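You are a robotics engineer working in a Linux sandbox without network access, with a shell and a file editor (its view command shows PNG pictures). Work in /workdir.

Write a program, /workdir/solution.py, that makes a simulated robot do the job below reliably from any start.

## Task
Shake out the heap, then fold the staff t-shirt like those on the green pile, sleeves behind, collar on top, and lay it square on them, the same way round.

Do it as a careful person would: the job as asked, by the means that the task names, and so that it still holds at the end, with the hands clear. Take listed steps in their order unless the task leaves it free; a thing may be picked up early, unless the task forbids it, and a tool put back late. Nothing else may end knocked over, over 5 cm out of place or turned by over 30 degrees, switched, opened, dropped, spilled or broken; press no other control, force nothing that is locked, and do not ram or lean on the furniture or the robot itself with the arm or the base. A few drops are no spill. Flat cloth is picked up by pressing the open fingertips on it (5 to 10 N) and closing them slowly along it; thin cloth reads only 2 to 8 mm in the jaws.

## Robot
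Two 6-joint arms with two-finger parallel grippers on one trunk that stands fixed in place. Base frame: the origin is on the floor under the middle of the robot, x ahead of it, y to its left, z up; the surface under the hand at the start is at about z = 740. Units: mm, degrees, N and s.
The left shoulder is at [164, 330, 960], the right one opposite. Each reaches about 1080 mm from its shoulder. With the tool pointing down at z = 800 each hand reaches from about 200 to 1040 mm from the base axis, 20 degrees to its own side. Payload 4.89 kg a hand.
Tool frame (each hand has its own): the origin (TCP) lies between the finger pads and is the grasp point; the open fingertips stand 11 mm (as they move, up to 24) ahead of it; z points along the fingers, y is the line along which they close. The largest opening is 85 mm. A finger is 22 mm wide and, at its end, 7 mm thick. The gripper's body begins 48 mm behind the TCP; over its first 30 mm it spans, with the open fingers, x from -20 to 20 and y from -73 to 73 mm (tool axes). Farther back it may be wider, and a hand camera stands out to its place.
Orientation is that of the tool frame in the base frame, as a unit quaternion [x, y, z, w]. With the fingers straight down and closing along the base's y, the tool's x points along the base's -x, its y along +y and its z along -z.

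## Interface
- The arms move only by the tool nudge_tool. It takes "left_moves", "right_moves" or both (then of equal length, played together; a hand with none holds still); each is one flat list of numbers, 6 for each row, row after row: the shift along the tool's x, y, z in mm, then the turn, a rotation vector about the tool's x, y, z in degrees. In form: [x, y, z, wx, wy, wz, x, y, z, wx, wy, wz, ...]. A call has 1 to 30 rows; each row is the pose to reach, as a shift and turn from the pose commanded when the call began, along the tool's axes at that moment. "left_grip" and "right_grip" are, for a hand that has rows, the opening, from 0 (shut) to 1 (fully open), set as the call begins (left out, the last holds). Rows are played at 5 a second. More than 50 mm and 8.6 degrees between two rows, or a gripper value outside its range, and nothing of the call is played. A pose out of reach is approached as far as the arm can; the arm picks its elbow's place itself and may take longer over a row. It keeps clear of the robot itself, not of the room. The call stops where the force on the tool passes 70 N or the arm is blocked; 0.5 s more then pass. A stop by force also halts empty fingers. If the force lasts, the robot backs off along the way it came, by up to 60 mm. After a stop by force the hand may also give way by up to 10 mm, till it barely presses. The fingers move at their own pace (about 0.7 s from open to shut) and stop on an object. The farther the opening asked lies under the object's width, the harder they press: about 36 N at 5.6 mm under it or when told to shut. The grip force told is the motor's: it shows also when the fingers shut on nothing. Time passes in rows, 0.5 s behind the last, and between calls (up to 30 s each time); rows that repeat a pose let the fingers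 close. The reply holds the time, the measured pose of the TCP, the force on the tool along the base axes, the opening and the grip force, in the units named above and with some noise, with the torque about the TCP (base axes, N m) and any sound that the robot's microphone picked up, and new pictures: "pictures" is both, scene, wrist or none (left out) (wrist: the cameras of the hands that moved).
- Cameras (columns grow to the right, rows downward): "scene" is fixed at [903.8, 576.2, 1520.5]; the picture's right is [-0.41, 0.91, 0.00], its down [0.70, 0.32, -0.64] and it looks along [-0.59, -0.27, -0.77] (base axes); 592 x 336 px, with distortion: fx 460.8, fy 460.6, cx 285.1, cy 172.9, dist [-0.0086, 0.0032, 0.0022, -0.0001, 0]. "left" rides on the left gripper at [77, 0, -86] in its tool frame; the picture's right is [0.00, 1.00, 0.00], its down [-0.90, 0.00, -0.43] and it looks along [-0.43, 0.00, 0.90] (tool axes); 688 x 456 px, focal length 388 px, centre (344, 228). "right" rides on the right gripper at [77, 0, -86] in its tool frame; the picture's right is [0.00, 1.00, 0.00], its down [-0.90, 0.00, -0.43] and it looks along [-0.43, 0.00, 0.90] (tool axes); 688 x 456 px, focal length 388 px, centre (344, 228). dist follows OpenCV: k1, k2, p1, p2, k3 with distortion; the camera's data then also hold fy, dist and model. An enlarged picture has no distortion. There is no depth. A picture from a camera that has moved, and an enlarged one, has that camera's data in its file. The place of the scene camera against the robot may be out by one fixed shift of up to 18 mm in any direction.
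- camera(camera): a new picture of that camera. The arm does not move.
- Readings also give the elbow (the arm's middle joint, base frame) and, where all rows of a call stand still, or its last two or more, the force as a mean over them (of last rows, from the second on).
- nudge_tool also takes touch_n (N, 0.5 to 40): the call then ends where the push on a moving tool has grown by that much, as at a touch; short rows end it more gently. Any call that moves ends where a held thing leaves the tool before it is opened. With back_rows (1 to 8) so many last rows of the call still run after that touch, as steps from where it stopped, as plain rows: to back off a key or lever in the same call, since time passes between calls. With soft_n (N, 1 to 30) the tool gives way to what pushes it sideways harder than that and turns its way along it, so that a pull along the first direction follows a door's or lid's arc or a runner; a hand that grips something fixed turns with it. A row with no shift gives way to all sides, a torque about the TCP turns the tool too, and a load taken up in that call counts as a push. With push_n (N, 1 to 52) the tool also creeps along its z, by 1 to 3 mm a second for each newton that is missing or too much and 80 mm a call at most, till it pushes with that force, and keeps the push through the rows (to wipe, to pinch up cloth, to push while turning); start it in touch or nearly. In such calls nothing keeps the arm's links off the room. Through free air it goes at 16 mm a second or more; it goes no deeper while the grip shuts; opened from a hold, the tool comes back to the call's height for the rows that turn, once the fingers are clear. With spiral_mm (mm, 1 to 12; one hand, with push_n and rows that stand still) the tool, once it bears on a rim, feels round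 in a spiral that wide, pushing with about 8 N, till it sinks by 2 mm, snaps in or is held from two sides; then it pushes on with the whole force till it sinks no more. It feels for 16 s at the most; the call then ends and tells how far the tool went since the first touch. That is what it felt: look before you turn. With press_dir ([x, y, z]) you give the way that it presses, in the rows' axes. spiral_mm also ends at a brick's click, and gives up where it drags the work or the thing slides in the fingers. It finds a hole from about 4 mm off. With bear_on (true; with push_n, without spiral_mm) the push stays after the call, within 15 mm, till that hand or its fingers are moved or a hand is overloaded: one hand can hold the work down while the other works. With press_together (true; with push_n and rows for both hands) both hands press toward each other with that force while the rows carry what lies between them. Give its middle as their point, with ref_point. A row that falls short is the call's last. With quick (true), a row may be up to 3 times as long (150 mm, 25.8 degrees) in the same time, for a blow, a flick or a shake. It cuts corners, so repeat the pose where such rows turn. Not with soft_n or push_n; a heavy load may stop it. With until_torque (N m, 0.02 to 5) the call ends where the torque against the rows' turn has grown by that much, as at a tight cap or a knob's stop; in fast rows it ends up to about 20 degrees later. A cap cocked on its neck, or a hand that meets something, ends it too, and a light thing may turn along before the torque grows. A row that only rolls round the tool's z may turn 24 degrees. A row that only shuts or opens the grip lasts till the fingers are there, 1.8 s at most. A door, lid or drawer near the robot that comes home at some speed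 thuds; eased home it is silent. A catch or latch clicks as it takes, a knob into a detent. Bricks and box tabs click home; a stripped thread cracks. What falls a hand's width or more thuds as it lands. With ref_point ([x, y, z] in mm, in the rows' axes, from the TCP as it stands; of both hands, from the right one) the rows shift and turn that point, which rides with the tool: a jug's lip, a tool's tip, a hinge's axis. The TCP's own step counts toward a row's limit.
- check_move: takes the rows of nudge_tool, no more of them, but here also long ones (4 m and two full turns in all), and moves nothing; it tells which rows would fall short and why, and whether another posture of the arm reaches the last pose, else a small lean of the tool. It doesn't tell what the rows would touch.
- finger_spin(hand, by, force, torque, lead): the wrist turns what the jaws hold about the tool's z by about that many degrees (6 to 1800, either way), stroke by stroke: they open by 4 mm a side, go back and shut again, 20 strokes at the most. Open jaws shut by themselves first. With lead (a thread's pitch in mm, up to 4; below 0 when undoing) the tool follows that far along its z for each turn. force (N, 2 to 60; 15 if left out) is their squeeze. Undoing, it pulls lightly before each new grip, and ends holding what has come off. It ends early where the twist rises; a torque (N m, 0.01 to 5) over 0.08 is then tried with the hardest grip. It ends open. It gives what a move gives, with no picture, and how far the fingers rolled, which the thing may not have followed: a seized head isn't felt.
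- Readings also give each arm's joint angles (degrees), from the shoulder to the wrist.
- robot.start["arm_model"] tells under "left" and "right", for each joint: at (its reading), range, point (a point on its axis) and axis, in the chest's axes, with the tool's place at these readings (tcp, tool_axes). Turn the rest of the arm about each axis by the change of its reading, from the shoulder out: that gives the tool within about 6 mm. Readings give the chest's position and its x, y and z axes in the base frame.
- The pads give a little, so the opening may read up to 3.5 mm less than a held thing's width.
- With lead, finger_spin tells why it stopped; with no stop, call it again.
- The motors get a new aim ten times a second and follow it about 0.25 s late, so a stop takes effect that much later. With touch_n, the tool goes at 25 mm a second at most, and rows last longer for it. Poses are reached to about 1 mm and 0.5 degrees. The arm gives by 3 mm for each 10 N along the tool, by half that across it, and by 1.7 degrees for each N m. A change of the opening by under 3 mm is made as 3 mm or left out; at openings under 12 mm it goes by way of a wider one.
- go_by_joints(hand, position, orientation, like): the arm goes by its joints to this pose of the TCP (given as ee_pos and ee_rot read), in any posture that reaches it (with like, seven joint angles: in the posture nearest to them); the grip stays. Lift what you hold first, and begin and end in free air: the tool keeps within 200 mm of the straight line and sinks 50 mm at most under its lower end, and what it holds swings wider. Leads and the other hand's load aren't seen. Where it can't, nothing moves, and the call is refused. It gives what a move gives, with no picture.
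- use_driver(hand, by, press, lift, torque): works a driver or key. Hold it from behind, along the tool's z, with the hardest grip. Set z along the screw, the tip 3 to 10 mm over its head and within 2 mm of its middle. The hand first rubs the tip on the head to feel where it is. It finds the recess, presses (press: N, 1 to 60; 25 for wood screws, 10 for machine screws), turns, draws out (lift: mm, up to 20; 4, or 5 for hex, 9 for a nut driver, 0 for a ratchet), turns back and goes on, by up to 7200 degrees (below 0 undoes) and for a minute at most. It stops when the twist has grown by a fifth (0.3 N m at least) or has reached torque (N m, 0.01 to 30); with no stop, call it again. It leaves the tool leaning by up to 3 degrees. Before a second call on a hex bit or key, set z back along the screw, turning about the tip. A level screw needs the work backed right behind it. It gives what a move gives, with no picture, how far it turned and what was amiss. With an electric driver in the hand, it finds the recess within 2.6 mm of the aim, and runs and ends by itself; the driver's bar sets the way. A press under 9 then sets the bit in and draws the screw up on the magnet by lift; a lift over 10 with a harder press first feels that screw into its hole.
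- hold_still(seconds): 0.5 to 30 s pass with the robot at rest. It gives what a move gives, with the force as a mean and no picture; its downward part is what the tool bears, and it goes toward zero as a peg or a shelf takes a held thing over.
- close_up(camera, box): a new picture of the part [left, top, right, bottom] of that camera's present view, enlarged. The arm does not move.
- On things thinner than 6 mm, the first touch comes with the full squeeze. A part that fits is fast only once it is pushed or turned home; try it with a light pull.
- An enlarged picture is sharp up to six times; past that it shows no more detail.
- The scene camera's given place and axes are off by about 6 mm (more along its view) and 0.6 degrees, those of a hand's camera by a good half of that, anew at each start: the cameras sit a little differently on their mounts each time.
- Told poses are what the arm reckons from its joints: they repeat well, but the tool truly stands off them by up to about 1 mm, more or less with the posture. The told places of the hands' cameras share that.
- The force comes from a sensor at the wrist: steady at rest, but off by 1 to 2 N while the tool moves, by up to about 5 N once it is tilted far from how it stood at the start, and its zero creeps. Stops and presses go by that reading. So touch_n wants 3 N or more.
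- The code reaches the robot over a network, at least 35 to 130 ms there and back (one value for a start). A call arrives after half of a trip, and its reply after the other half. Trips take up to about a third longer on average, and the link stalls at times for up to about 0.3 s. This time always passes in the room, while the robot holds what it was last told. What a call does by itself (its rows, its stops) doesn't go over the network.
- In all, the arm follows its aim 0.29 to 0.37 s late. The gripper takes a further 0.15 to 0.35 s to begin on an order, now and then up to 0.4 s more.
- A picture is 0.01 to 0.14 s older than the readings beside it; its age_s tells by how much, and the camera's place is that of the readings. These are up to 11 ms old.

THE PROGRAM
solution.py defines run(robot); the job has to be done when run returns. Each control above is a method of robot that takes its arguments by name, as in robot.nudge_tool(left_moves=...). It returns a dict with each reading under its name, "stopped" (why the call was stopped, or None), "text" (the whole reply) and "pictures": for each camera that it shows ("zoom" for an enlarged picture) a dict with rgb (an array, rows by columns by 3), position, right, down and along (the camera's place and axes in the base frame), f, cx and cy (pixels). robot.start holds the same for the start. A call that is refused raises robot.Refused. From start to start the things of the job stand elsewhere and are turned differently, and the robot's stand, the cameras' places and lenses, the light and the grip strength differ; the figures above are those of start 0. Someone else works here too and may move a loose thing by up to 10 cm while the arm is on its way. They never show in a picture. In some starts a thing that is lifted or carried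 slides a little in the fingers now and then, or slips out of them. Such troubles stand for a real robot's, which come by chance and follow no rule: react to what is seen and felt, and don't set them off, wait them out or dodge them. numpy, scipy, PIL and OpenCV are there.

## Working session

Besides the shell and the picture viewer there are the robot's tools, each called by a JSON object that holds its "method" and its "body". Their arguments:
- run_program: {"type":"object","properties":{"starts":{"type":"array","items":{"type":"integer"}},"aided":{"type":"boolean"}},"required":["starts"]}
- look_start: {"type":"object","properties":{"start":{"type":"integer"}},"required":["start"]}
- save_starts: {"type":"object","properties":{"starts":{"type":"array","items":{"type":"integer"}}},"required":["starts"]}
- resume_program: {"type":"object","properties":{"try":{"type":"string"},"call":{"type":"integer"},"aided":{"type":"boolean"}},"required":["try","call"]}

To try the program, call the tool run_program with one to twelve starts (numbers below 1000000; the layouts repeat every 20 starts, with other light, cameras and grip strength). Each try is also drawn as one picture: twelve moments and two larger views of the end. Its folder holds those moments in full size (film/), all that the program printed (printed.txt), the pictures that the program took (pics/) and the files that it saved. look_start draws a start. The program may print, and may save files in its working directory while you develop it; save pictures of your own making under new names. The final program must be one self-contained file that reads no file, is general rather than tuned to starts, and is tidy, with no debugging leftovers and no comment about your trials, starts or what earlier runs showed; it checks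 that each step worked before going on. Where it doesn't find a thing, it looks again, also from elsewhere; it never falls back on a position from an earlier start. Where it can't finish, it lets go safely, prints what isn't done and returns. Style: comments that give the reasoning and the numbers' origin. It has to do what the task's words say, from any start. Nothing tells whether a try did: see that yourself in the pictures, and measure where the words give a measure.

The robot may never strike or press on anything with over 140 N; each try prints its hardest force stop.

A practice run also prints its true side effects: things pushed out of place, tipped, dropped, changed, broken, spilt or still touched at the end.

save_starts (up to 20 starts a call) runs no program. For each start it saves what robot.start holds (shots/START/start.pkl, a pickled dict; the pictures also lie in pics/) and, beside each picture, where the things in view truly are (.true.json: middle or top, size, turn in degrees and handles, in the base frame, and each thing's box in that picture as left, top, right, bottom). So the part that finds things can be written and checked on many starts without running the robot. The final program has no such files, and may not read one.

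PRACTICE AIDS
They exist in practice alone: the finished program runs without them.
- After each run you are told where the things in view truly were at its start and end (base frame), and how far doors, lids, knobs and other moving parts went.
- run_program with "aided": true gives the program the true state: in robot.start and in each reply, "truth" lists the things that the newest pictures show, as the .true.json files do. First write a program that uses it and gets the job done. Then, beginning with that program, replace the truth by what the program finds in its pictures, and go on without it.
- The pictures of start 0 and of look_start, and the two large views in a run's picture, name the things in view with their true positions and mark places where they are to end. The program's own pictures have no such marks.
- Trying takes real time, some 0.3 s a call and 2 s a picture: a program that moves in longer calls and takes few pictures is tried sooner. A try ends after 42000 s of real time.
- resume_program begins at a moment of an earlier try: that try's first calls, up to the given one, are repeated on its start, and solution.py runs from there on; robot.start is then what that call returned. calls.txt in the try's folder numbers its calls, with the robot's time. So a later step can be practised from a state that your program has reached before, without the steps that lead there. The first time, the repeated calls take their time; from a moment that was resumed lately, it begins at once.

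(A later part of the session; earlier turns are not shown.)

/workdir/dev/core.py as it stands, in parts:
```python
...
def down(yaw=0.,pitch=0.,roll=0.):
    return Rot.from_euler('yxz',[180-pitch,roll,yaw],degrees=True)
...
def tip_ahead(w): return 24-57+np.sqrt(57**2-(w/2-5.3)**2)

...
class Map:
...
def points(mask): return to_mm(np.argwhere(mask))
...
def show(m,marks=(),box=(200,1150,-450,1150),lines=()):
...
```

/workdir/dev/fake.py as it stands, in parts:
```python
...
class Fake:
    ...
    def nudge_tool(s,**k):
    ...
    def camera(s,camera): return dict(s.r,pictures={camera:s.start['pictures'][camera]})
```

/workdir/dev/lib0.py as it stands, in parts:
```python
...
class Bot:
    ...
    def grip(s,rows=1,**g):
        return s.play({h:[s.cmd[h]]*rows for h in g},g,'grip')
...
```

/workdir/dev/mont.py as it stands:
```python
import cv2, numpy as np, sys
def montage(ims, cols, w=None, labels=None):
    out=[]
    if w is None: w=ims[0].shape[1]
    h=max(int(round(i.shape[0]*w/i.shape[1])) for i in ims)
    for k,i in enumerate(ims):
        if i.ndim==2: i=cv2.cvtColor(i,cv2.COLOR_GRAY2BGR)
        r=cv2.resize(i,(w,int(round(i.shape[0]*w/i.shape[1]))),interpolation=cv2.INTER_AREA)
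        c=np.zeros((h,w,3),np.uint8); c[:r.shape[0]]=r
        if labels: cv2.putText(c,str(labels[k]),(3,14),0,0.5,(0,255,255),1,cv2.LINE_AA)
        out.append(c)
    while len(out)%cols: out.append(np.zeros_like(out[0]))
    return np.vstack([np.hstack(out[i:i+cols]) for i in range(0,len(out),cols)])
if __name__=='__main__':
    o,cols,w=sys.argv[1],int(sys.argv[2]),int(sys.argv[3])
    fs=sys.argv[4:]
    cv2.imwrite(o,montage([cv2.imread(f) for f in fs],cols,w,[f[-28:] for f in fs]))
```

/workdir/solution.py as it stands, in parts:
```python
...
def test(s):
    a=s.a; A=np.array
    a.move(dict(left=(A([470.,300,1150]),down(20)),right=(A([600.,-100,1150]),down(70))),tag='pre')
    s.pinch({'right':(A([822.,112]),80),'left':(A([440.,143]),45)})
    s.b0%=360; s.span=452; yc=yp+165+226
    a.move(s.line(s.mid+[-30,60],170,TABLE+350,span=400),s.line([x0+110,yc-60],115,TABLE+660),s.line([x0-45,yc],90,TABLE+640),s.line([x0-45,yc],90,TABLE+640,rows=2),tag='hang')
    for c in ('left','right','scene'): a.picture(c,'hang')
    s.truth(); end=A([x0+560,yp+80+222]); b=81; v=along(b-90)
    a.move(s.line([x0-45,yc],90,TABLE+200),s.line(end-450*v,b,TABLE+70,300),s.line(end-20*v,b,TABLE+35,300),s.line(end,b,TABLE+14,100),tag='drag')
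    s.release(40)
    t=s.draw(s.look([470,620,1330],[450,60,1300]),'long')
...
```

View /tmp/a.png

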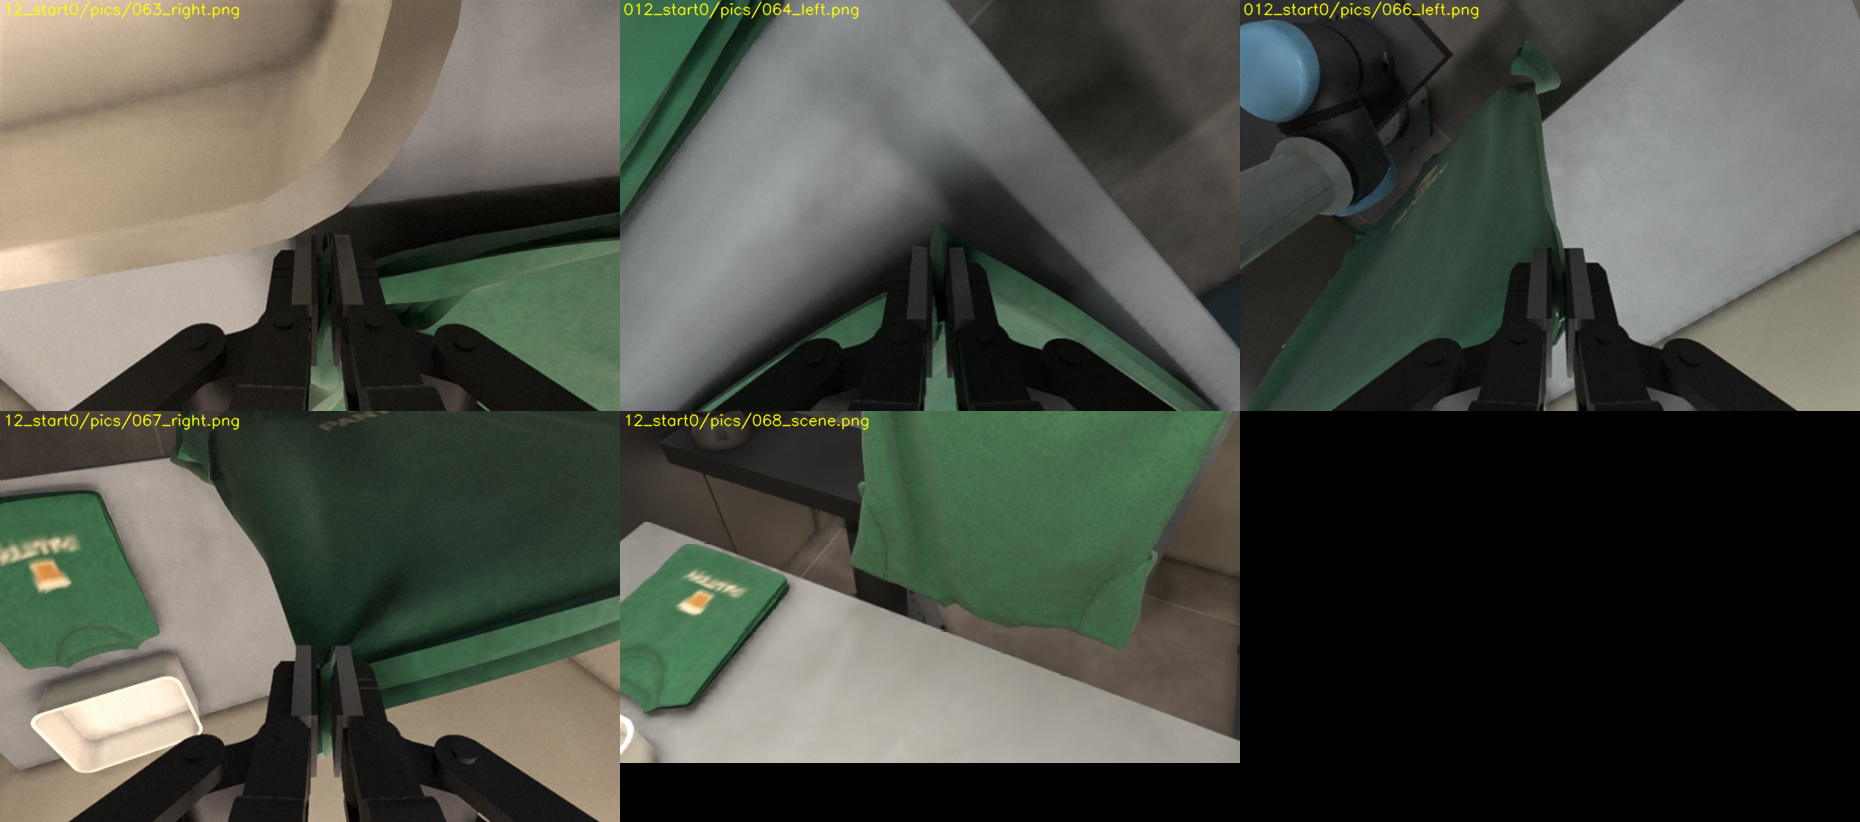

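```bash
cd /workdir; cat > dev/p1_arms.py <<'E'
import itertools

import cv2
import numpy as np
from scipy import ndimage, optimize
from scipy.spatial.transform import Rotation as Rot

HANDS = ("left", "right")
UP = np.array([0.0, 0.0, 1.0])
TABLE = 740.0       # height of the table top, from the task
TABLE_DEPTH = 700.0  # from its near edge to the wall behind it, measured in the pictures


def norm(v):
    return float(np.linalg.norm(v))


def unit(v):
    return np.asarray(v, float) / max(norm(v), 1e-9)


def bearing(v):
    return float(np.degrees(np.arctan2(v[1], v[0])))


def along(degrees):
    return np.array([np.cos(np.radians(degrees)), np.sin(np.radians(degrees))])


def at(xy, z):
    return np.array([xy[0], xy[1], z], float)


def wrap(degrees, period=360.0):
    return (degrees + period / 2) % period - period / 2


# ------------------------------------------------------------------------------ the arms' shape
# Lengths are those of robot.start["arm_model"]: each arm works in an upright plane through its
# base axis, with the wrist 134 mm and the upper arm 138 mm to the inner side of that plane.
BASE = {"left": np.array([60.0, 420.0, 960.0]), "right": np.array([60.0, -420.0, 960.0])}
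INNER = {"left": -1.0, "right": 1.0}
UPPER_ARM, FOREARM, WRIST_STEP, WRIST_TO_TCP = 425.0, 392.0, 100.0, 242.0
STRETCH = 798.0     # shoulder to wrist; 817 is the straight arm, which moves badly
TIP = 24.0          # the shut fingertips stand this far ahead of the TCP
# Radii of upper arm, elbow, forearm, two wrist links, gripper, fingers and camera, with the
# margin that check_move keeps between the arms included.
RADII = np.repeat([86.0, 72, 54, 54, 48, 50, 33, 20], 6)
LEANS = np.array([[0.0, 0.0]] + [amount * along(way) for amount in (10, 20, 30, 42, 56, 72)
                                 for way in range(0, 360, 30)])


def attitude(yaw, lean=(0.0, 0.0)):
    """Fingers down and closing along the bearing yaw + 90, then tipped so that they point
    towards the level vector lean, by its length in degrees."""
    lean = np.asarray(lean, float)
    tilt = np.stack([lean[..., 1], -lean[..., 0], 0 * lean[..., 0]], -1)
    return Rot.from_rotvec(tilt, degrees=True) * Rot.from_euler("yz", [180, yaw], degrees=True)


def heading(hand, p):
    """Bearing of the arm's plane when its wrist is above p."""
    d = np.asarray(p, float)[..., :2] - BASE[hand][:2]
    offset = np.arcsin(INNER[hand] * 134 / np.maximum(np.linalg.norm(d, axis=-1), 150))
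    return np.degrees(np.arctan2(d[..., 1], d[..., 0]) - offset)


def arm_shape(hand, tip, yaw, leans):
    """For each lean: points along the links, and the distance from shoulder to wrist."""
    axes = attitude(yaw, leans).as_matrix()
    x, z = axes[..., 0], axes[..., 2]
    tcp = tip - TIP * z
    wrist = tcp - WRIST_TO_TCP * z
    a = np.radians(heading(hand, wrist))
    normal = np.stack([-np.sin(a), np.cos(a), 0 * a], -1)
    step = np.cross(z, normal)
    middle = wrist - WRIST_STEP * step / np.linalg.norm(step, axis=-1, keepdims=True)
    first = middle - 134 * INNER[hand] * normal
    stretch = np.linalg.norm(first - BASE[hand], axis=-1, keepdims=True)
    out, span = (first - BASE[hand]) / stretch, np.minimum(stretch, UPPER_ARM + FOREARM)
    foot = (UPPER_ARM ** 2 - FOREARM ** 2 + span ** 2) / (2 * span)
    elbow = BASE[hand] + foot * out + np.sqrt(np.maximum(UPPER_ARM ** 2 - foot ** 2, 0)) * np.cross(out, normal)
    inner = 138 * INNER[hand] * normal
    links = [(BASE[hand] + inner, elbow + inner), (elbow + inner, elbow), (elbow, first), (first, middle),
             (middle, wrist), (wrist - 20 * z, tcp - 70 * z), (tcp - 70 * z, tcp + 10 * z),
             (tcp - 86 * z, tcp - 86 * z + 77 * x)]
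    return np.stack([p + t * (q - p) for p, q in links for t in np.linspace(0, 1, 6)], 1), stretch[:, 0]


def gap(one, other):
    """Room left between two arms given as points along their links."""
    return float((np.linalg.norm(one[:, None] - other[None], axis=2) - RADII[:, None] - RADII[None]).min())


class Setback(Exception):
    """A step did not come out as planned; the job looks again and goes on from what it sees."""


class Arms:
    """Moves the fingertips along way points, and leans each tool as reach and room demand."""

    def __init__(self, robot):
        self.robot, self.last = robot, robot.start
        self.wall = 1e4
        self.aim, self.now = {}, {}
        for hand in HANDS:
            self.take_reading(hand, 0.0)

    def take_reading(self, hand, yaw_near):
        p, turn = np.array(self.last[hand + "_ee_pos"], float), Rot.from_quat(self.last[hand + "_ee_rot"])
        z = turn.apply(UP)
        lean = unit(z[:2]) * np.degrees(np.arccos(np.clip(-z[2], -1, 1)))
        yaw = np.degrees((attitude(0, lean).inv() * turn).as_rotvec()[2]) * -1
        self.aim[hand] = (p, turn)
        self.now[hand] = (p + TIP * z, yaw_near + wrap(yaw - yaw_near), lean)

    def tip(self, hand):
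        return self.now[hand][0]

    def width(self, hand):
        return self.last[hand + "_grip_width"]

    def force(self, hand):
        return np.array(self.last[hand + "_force"], float)

    def picture(self, camera):
        return self.robot.camera(camera=camera)["pictures"][camera]

    def strain(self, hand, tip, yaw, leans):
        """How far each lean breaks the limits of one arm (0 where it keeps them), and the arm's shape."""
        shape, stretch = arm_shape(hand, tip, yaw, leans)
        wrist = shape[:, 29]
        bad = np.maximum(stretch - STRETCH, 0)
        # A wrist near its own base axis swings the elbow about, towards the room's fittings.
        bad += np.maximum(300 - np.linalg.norm((wrist - BASE[hand])[:, :2], axis=1), 0)
        bad += np.maximum(np.abs(yaw - heading(hand, wrist)) - 168, 0) * 5   # the last joint ends at 175
        bad += np.maximum((shape[..., 0] + RADII).max(1) - self.wall, 0)
        bad += np.maximum(TABLE + 45 - shape[:, -1, 2], 0)                   # the camera stays off the table
        return bad, shape

    def choose_leans(self, goal, before):
        """The least leans, and the least change of them, with which both arms are in reach and clear."""
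        options = {}
        for hand in HANDS:
            tip, yaw, lean = goal[hand]
            leans = np.vstack([LEANS, before[hand][2]]) if lean is None else np.array([lean], float)
            bad, shape = self.strain(hand, tip, yaw, leans)
            cost = 5 * bad + np.linalg.norm(leans, axis=1) + 0.6 * np.linalg.norm(leans - before[hand][2], axis=1)
            options[hand] = [(cost[k], leans[k], shape[k]) for k in np.argsort(cost)[:30]]
        best = (np.inf,)
        for left, right in sorted(itertools.product(*options.values()), key=lambda pair: pair[0][0] + pair[1][0]):
            if left[0] + right[0] >= best[0]:
                break
            cost = left[0] + right[0] + 3 * max(45 - gap(left[2], right[2]), 0)
            if cost < best[0]:
                best = (cost, left[1], right[1])
        return {hand: (*goal[hand][:2], lean) for hand, lean in zip(HANDS, best[1:])}

    def plan(self, ways):
        """Rows for way points. A way point gives (tip, yaw) or (tip, yaw, lean) for a hand or both,
        and the speed in mm/s or the least number of rows."""
        now, rows = dict(self.now), []
        for way in ways:
            start, speed = now, way.get("speed", 600.0)
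            goal = {h: (np.array(way[h][0], float), way[h][1], (*way[h], None)[2]) if h in way else start[h]
                    for h in HANDS}
            length = max(norm(goal[h][0] - start[h][0]) for h in HANDS)
            turn = max(abs(goal[h][1] - start[h][1]) for h in HANDS)
            count = max(int(np.ceil(max(5 * length / speed, turn / 20))), way.get("rows", 1))
            stages = min(count, int(np.ceil(max(length / 130, turn / 40, 1))))
            for stage in range(1, stages + 1):
                done = round(count * stage / stages)
                between = {}
                for h in HANDS:
                    tip, yaw = (a + (b - a) * done / count for a, b in zip(start[h][:2], goal[h][:2]))
                    free = goal[h][2] is None or (h in way and stage < stages)
                    between[h] = (tip, yaw, None if free else np.array(goal[h][2], float))
                end = self.choose_leans(between, now)
                swing = max(np.hypot(end[h][1] - now[h][1], norm(end[h][2] - now[h][2])) for h in HANDS)
                steps = max(done - round(count * (stage - 1) / stages), int(np.ceil(swing / 23)))
                rows += [{h: tuple(a + (b - a) * k / steps for a, b in zip(now[h], end[h])) for h in HANDS}
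                         for k in range(1, steps + 1)]
                now = end
        return rows

    def move(self, *ways, grip=None, tag="move", **options):
        """Plays the way points; grip gives openings in mm. Raises Setback if the arms did not get there."""
        hands = [h for h in HANDS if any(h in way for way in ways) or h in (grip or {})]
        rows = self.plan(ways)
        for first in range(0, len(rows), 30):
            part, call, aims = rows[first:first + 30], dict(options), {}
            for hand in hands:
                p0, turn0 = self.aim[hand]
                poses = [(p0, turn0)]
                for tip, yaw, lean in (row[hand] for row in part):
                    turn = attitude(yaw, lean)
                    poses.append((tip - TIP * turn.apply(UP), turn))
                call[hand + "_moves"] = [float(v) for p, turn in poses[1:] for v in (
                    *turn0.inv().apply(p - p0), *(turn0.inv() * turn).as_rotvec(degrees=True))]
                if any(norm(b[0] - a[0]) > 49.9 or np.degrees((a[1].inv() * b[1]).magnitude()) > 8.5
                       for a, b in zip(poses, poses[1:])):
                    call["quick"] = True
                if hand in (grip or {}):
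                    call[hand + "_grip"] = grip[hand] / 85
                aims[hand] = poses[-1]
            self.last = self.robot.nudge_tool(**call)
            self.note(tag)
            if self.last["stopped"] or "out of reach" in self.last["text"]:
                for hand in hands:
                    self.take_reading(hand, self.now[hand][1])
                if self.last["stopped"] or any(norm(self.aim[h][0] - aims[h][0]) > 15 for h in hands):
                    raise Setback("a move was cut short: %s" % (self.last["stopped"] or "out of reach"))
            else:
                self.aim.update(aims)
                self.now.update({hand: part[-1][hand] for hand in hands})

    def note(self, tag):
        pass
E
cat > dev/exp.py <<'E'
import sys, os, time, pickle
sys.path.insert(0,'/workdir/dev')
from core import Map, show, tip_ahead
from p1_arms import *
class DevArms(Arms):
    def __init__(s,robot):
        super().__init__(robot); s.out=open('log.txt','w'); s.t0=time.time(); s.n=0; s.log=[]
    def note(s,tag):
        l=s.last; s.n+=1
        print(f"[{s.n} {tag}] t={l['t']:.1f} real={time.time()-s.t0:.0f}",*[f"{h[0]}:{np.round(l[h+'_ee_pos']).astype(int).tolist()} F{l[h+'_force']} w{l[h+'_grip_width']}" for h in HANDS],file=s.out,flush=True)
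        ex=[x for x in l['text'].split('\n') if x and not x.startswith(('left_','right_','chest','t:','stops so')) and 'joints allow' not in x]
        if ex: print('    ',ex,file=s.out,flush=True)
    def picture(s,c,tag=''):
        r=s.robot.camera(camera=c); s.n+=1; p=r['pictures'][c]
        s.log.append((tag,c,p,r.get('truth'),s.n)); return p
    def save(s): pickle.dump(s.log,open('log.pkl','wb'))
class Exp:
    def __init__(s,robot):
        s.a=DevArms(robot); s.yaw={h:0. for h in HANDS}; s.k=0
    def say(s,*x): print(*x,file=s.a.out,flush=True)
    def truth(s,n=3):
        for e in s.a.log[::-1][:n]:
            for t in e[3] or []:
                if 'staff' in t['name']:
                    s.say('   truth',{k:t[k] for k in t if k not in('name','box')}); return t
    def draw(s,m,tag,marks=()):
        t=s.truth(); marks=list(marks)
        if t: marks+=[(q,'HHSSN'[k]+str(k)) for k,q in enumerate(t['own_corners']+[t['neck']])]
        s.k+=1; cv2.imwrite(f'v{s.k:02d}_{tag}.png',show(m,marks)); s.a.save(); return t
    def line(s,mid,b,z,speed=450.,rows=1,span=None):
        v=along(b)*(span or s.span)/2
        return dict(speed=speed,rows=rows,**{h:(at(np.array(mid)+k*v,z),s.yaw[h]+b-s.b0) for h,k in (('left',1),('right',-1))})
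    def pinch(s,targets,w=44.,z=TABLE,press=0.5):
        a=s.a; on={}
        for h,(xy,yaw) in targets.items():
            s.yaw[h]=yaw
            for pitch in sorted(range(-32,33,2),key=abs):
                lean=pitch*along(yaw); tip=at(xy,z+press+11*abs(np.sin(np.radians(pitch)))-(TIP-tip_ahead(w)))
                if a.strain(h,tip+[0,0,30],yaw,lean[None])[0][0]<3: break
            on[h]=(tip,yaw,lean); s.say('   pinch',h,np.round(xy),round(yaw),pitch)
        if len(targets)==2:
            d=np.array(targets['left'][0])-targets['right'][0]; s.span=norm(d); s.b0=bearing(d); s.mid=targets['right'][0]+d/2
        up=lambda d,n=3,**k:dict({h:(t+[0,0,d],y,l)[:n] for h,(t,y,l) in on.items()},**k)
        a.move(up(130,2),up(40,speed=400),grip={h:w for h in targets},tag='over')
        a.move(up(12,speed=150),up(0,speed=40),tag='on')
        a.move(up(3,rows=2),up(0,rows=2),up(3,rows=2),up(40,speed=120),grip={h:0 for h in targets},tag='close')
        for h in targets: a.picture(h,'held')
        assert all(a.width(h)>1 for h in targets),'missed'
    def release(s,w=30):
        a=s.a; now=dict(a.now); up=lambda d,n=3,**k:dict({h:(t+[0,0,d],y,l)[:n] for h,(t,y,l) in now.items()},**k)
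        for h in HANDS: a.picture(h,'laid')
        a.move(up(2,rows=2),up(20,speed=50),up(100,2,speed=250),grip={h:w for h in HANDS},tag='release')
    def look(s,left,right,z=TABLE+3):
        a=s.a
        a.move(dict(left=(left,0,(-10,0)),right=(right,0,(-6,0))),grip={h:85 for h in HANDS},tag='look')
        pics=[a.picture(h,'look') for h in HANDS]; a.picture('scene','look')
        return Map(pics,z)
E
python - <<'E'
import re
s=open('/workdir/solution.py').read()
s=s.replace("a.move(dict(left=(A([470.,300,1150]),down(20)),right=(A([600.,-100,1150]),down(70))),tag='pre')","a.wall=x0+700")
s=re.sub(r",lean=\{[^}]*\}","",s)
s=s.replace("1330]","1306]").replace("1300]","1276]")
open('/workdir/solution.py','w').write(s)
E
cat > dev/fk.sh <<'E'
cd /tmp/fk; python -c "
import sys,time; sys.path[:0]=['/workdir','/workdir/dev']
import solution, fake
f=fake.Fake(); s=solution.Exp(f); s.a.move(dict(left=([522.,436,1305],0,(-10,0)),right=([430,-200,1226],0))); t=time.time(); solution.test(s); print(open('log.txt').read(),time.time()-t)
" | sed 's/F\[[^]]*\]//g' | cut -c1-170
E
sh dev/fk.sh; python -c "
import sys; sys.path.insert(0,'dev')
from p1_arms import *
import core
print(attitude(30,along(30)*10).as_quat(),core.down(30,10).as_quat(),attitude(0,(-10,0)).apply(UP))
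class R: start={h+k:v for h in HANDS for k,v in (('_ee_pos',[1,2,3]),('_ee_rot',attitude(130,(12,-20)).as_quat()))}
print(Arms(R).now)"
```

```text
[1 move] t=1.4 real=0 l:[526, 436, 1329]  w85.3 r:[430, -200, 1250]  w85.3
   pinch right [822. 112.] 80 8
   pinch left [440. 143.] 45 0
[2 over] t=3.6 real=0 l:[440, 143, 802]  w44.00000000000001 r:[821, 109, 803]  w44.00000000000001
[3 on] t=4.8 real=0 l:[440, 143, 762]  w44.00000000000001 r:[821, 109, 763]  w44.00000000000001
[4 close] t=7.0 real=0 l:[440, 143, 802]  w3.0 r:[821, 109, 803]  w3.0
[7 hang] t=10.6 real=0 l:[325, 673, 1404]  w3.0 r:[319, 211, 1401]  w3.0
[11 drag] t=15.2 real=0 l:[961, 581, 778]  w3.0 r:[884, 129, 775]  w3.0
[14 release] t=17.0 real=0 l:[961, 581, 878]  w40.0 r:[884, 129, 875]  w40.0
[15 look] t=18.8 real=0 l:[474, 620, 1330]  w85.0 r:[453, 60, 1300]  w85.0
   pinch right [611. 178.] 81 0
   pinch left [682. 628.] 81 0
[19 over] t=20.8 real=0 l:[682, 628, 802]  w44.00000000000001 r:[611, 178, 802]  w44.00000000000001
[20 on] t=22.0 real=0 l:[682, 628, 762]  w44.00000000000001 r:[611, 178, 762]  w44.00000000000001
[21 close] t=24.2 real=0 l:[682, 628, 802]  w3.0 r:[611, 178, 802]  w3.0
[24 hang] t=26.6 real=0 l:[325, 664, 1144]  w3.0 r:[325, 204, 1144]  w3.0
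[28 drag] t=29.8 real=0 l:[735, 664, 774]  w3.0 r:[731, 204, 774]  w3.0
[31 release] t=31.6 real=0 l:[735, 664, 874]  w30.000000000000004 r:[731, 204, 874]  w30.000000000000004
[32 look] t=33.2 real=0 l:[474, 560, 1330]  w85.0 r:[453, 30, 1300]  w85.0
   pinch right [463. 291.] -12 0
   pinch left [721. 291.] -164 0
[36 over] t=36.0 real=1 l:[721, 291, 802]  w44.00000000000001 r:[463, 291, 802]  w44.00000000000001
[37 on] t=37.2 real=1 l:[721, 291, 762]  w44.00000000000001 r:[463, 291, 762]  w44.00000000000001
[38 close] t=39.4 real=1 l:[721, 291, 802]  w3.0 r:[463, 291, 802]  w3.0
[41 hang] t=43.8 real=1 l:[417, -15, 1323]  w3.0 r:[675, -22, 1322]  w3.0
[45 dip] t=46.0 real=1 l:[417, -237, 1093]  w3.0 r:[679, -237, 1093]  w3.0
[49 lay] t=48.8 real=1 l:[417, 43, 819]  w3.0 r:[679, 43, 819]  w3.0
[52 release] t=50.6 real=1 l:[417, 43, 919]  w30.000000000000004 r:[679, 43, 919]  w30.000000000000004
[53 look] t=53.0 real=1 l:[474, 350, 1330]  w85.0 r:[483, -94, 1274]  w85.0
 0.8442583084106445
[-0.25783416  0.96225019  0.02255757  0.08418598] [-0.25783416  0.96225019  0.02255757  0.08418598] [-0.17364818  0.         -0.98480775]
{'left': (array([  5.88886752,  -6.14811253, -19.03876667]), np.float64(130.0), array([ 12., -20.])), 'right': (array([  5.88886752,  -6.14811253, -19.03876667]), np.float64(130.0), array([ 12., -20.]))}
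```

{"method": "resume_program", "body": {"try": "006_start0", "call": 44, "aided": true}}

```text
start 0: the program ran to its end; ended at 133 s after 55 calls; force stops 0; side effects: none; picture: runs/013_start0/film.png
truly, at the start (base frame, mm): green staff t-shirt middle [607.0, 362.0, 784.0], its own corners (two of the hem, then the upper outer ends) [[513.0, 354.0, 744.0], [618.0, 381.0, 742.0], [527.0, 237.0, 752.0], [538.0, 422.0, 741.0]], the middle of its top edge [716.0, 331.0, 745.0], 12% lying open; folded green t-shirt middle [585.0, -94.0, 769.0], turned -89.0 degrees; folded green t-shirt middle [591.0, -102.0, 749.0], turned -91.0 degrees
truly, at the end (base frame, mm): green staff t-shirt middle [540.0, -81.0, 794.0], its own corners (two of the hem, then the upper outer ends) [[715.0, -34.0, 781.0], [623.0, -68.0, 795.0], [602.0, -41.0, 780.0], [571.0, -109.0, 801.0]], the middle of its top edge [719.0, -59.0, 784.0], 29% lying open
```

```bash
cd /workdir; cut -c1-400 runs/013_start0/log.txt | sed "s/'corners': \[\[[^t]*//"; ls runs/013_start0/pics | grep png | tr '\n' ' '; python dev/mont.py /tmp/a.png 2 800 runs/013_start0/v*.png
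```

```text
   pinch right [822. 112.] 80 8
   pinch left [440. 143.] 45 0
[1 over] t=74.2 real=11 l:[441, 142, 804] F[0.4, 0.2, -0.2] w44.7 r:[819, 106, 803] F[0.2, 0.1, -0.6] w44.7
[2 on] t=75.5 real=40 l:[441, 141, 764] F[0.8, 0.3, 2.3] w44.7 r:[820, 105, 767] F[-0.9, 0.4, 6.8] w44.7
[3 close] t=77.7 real=142 l:[440, 142, 803] F[0.7, 0.4, -0.6] w3.2 r:[819, 106, 802] F[-1.0, 0.9, -1.0] w5.2
[6 hang] t=81.5 real=267 l:[320, 674, 1402] F[0.3, -3.3, -0.9] w3.2 r:[314, 212, 1400] F[-0.6, 3.6, -0.5] w5.5
   truth {'centre': [317.0, 444.0, 1050.0], top_z': 1403.0, 'own_corners': [[302.0, 219.0, 1391.0], [327.0, 668.0, 1392.0], [284.0, 694.0, 847.0], [301.0, 240.0, 848.0]], 'lies_open': 0.1, 'neck': [323.0, 438.0, 741.0]}
[10 drag] t=86.4 real=410 l:[960, 580, 778] F[0.0, -2.3, -0.4] w3.2 r:[881, 129, 776] F[-1.1, 2.6, -0.2] w5.2
[13 release] t=88.4 real=457 l:[959, 582, 879] F[0.5, 0.4, -1.1] w40.0 r:[882, 126, 874] F[-1.0, -1.0, -1.2] w40.3
[14 look] t=90.3 real=468 l:[470, 621, 1329] F[0.6, 0.2, -0.1] w85.3 r:[450, 60, 1300] F[0.8, 0.7, -0.5] w84.7
   truth {'centre': [623.0, 378.0, 743.0], top_z': 768.0, 'own_corners': [[960.0, 138.0, 762.0], [1004.0, 565.0, 743.0], [444.0, 637.0, 765.0], [419.0, 61.0, 755.0]], 'lies_open': 0.89, 'neck': [357.0, 408.0, 680.0]}
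   pinch right [608. 160.] 81 0
   pinch left [679. 610.] 81 0
[18 over] t=92.8 real=480 l:[679, 609, 803] F[0.7, -0.1, 0.7] w44.4 r:[606, 157, 801] F[-0.3, 0.5, 0.8] w44.7
[19 on] t=94.9 real=526 l:[678, 610, 764] F[0.4, 0.4, 3.2] w44.4 r:[606, 157, 764] F[-0.3, -0.1, 5.9] w43.2
[20 close] t=97.8 real=586 l:[678, 609, 803] F[0.2, 0.0, -0.5] w3.5 r:[606, 157, 801] F[-0.4, 0.9, -0.1] w5.5
[23 hang] t=100.5 real=719 l:[322, 663, 1142] F[0.4, -0.2, -0.6] w3.5 r:[322, 203, 1142] F[0.4, 1.6, -1.0] w5.5
[27 drag] t=104.0 real=886 l:[734, 663, 775] F[0.2, 0.1, 0.9] w3.5 r:[729, 200, 773] F[0.2, 0.7, 0.1] w5.5
[30 release] t=106.0 real=940 l:[733, 664, 874] F[0.3, 0.3, -0.6] w29.6 r:[728, 202, 872] F[-0.2, 0.4, -0.8] w30.4
[31 look] t=108.6 real=950 l:[471, 561, 1330] F[0.0, -0.7, 0.1] w85.3 r:[451, 30, 1299] F[-0.9, 0.7, 0.2] w85.3
   truth {'centre': [582.0, 431.0, 746.0], top_z': 774.0, 'own_corners': [[383.0, 224.0, 743.0], [432.0, 686.0, 750.0], [516.0, 686.0, 764.0], [539.0, 163.0, 741.0]], 'lies_open': 0.52, 'neck': [414.0, 405.0, 746.0]}
   pinch right [463. 291.] -12 0
   pinch left [721. 291.] -164 0
[35 over] t=112.7 real=968 l:[721, 291, 804] F[0.5, 0.3, -0.4] w44.1 r:[461, 287, 800] F[0.3, 0.1, -0.3] w44.1
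[36 on] t=113.9 real=999 l:[721, 290, 766] F[-0.8, 0.7, 4.7] w44.4 r:[461, 288, 765] F[-1.4, 0.1, 11.8] w44.7
[37 close] t=116.4 real=1090 l:[721, 290, 804] F[-0.3, 0.7, -0.5] w3.5 r:[461, 287, 800] F[0.0, 0.2, -0.5] w4.1
[40 hang] t=121.0 real=1251 l:[416, -15, 1325] F[1.0, 0.5, -0.8] w3.5 r:[673, -22, 1321] F[-1.0, 0.0, -0.7] w3.5
   truth {'centre': [540.0, -22.0, 1117.0], top_z': 1315.0, 'own_corners': [[710.0, 2.0, 1215.0], [618.0, 30.0, 910.0], [609.0, -47.0, 840.0], [560.0, 42.0, 1109.0]], 'lies_open': 0.11, 'neck': [718.0, -34.0, 1203.0]}
[44 dip] t=124.3 real=1323 l:[418, -238, 1096] F[0.6, 0.2, -0.7] w3.5 r:[678, -237, 1095] F[-0.9, 0.5, -0.5] w3.5
[48 lay] t=128.2 real=1475 l:[418, 41, 821] F[0.3, 0.0, 0.6] w3.5 r:[677, 40, 819] F[-0.4, 1.0, 0.4] w3.5
[51 release] t=130.3 real=1561 l:[418, 42, 921] F[0.1, 0.3, -0.3] w30.4 r:[677, 40, 918] F[-0.7, 0.7, -0.6] w29.6
[52 look] t=133.2 real=1567 l:[472, 350, 1330] F[-0.3, -0.4, 0.0] w85.3 r:[480, -95, 1274] F[-0.3, 0.8, -0.2] w85.3
   truth {'centre': [540.0, -81.0, 794.0], top_z': 835.0, 'own_corners': [[715.0, -34.0, 781.0], [623.0, -68.0, 795.0], [602.0, -41.0, 780.0], [571.0, -109.0, 801.0]], 'lies_open': 0.29, 'neck': [719.0, -59.0, 784.0]}
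056_left.png 061_right.png 062_left.png 064_left.png 065_right.png 066_scene.png 068_left.png 069_right.png 073_left.png 074_right.png 075_scene.png 080_right.png 081_left.png 083_left.png 084_right.png 085_scene.png 087_left.png 088_right.png 092_left.png 093_right.png 094_scene.png 099_right.png 100_left.png 102_left.png 103_right.png 104_scene.png 106_left.png 107_right.png 108_scene.png 110_left.png 111_right.png 115_left.png 116_right.png 117_scene.png 
```

View /tmp/a.png

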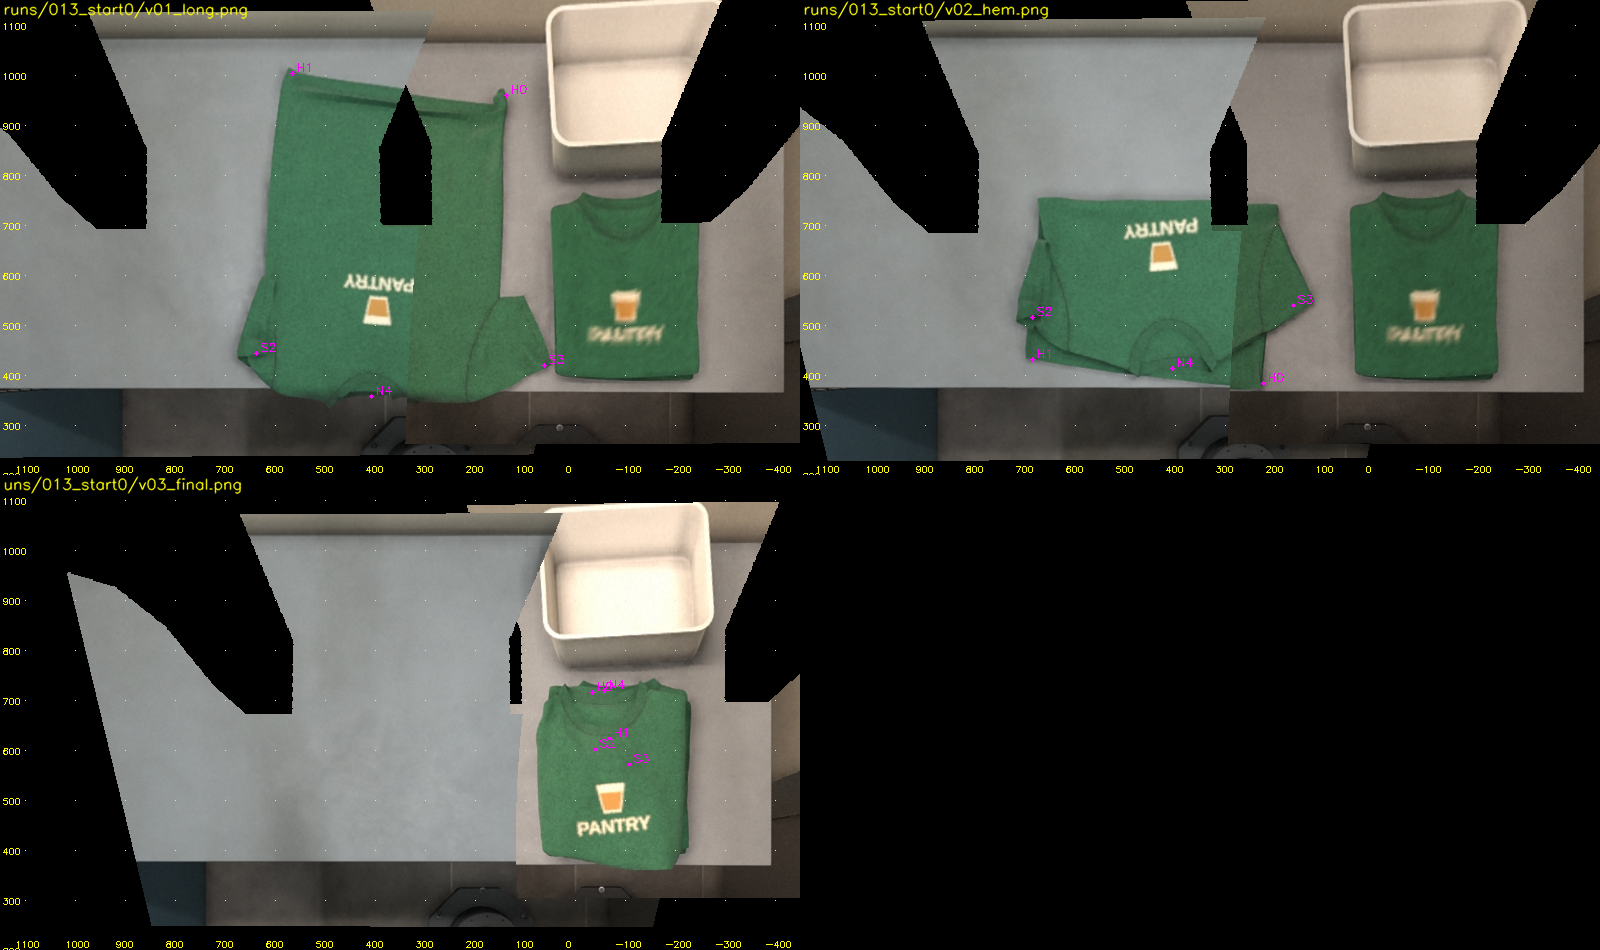

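```bash
cd /workdir; python dev/mont.py /tmp/a.png 3 620 runs/013_start0/pics/{099_right,100_left,102_left,103_right,104_scene,106_left,107_right,108_scene,117_scene}.png; python dev/mont.py /tmp/b.png 2 900 runs/013_start0/pics/{115_left,116_right,110_left,111_right}.png
```

```text
(no output)
```

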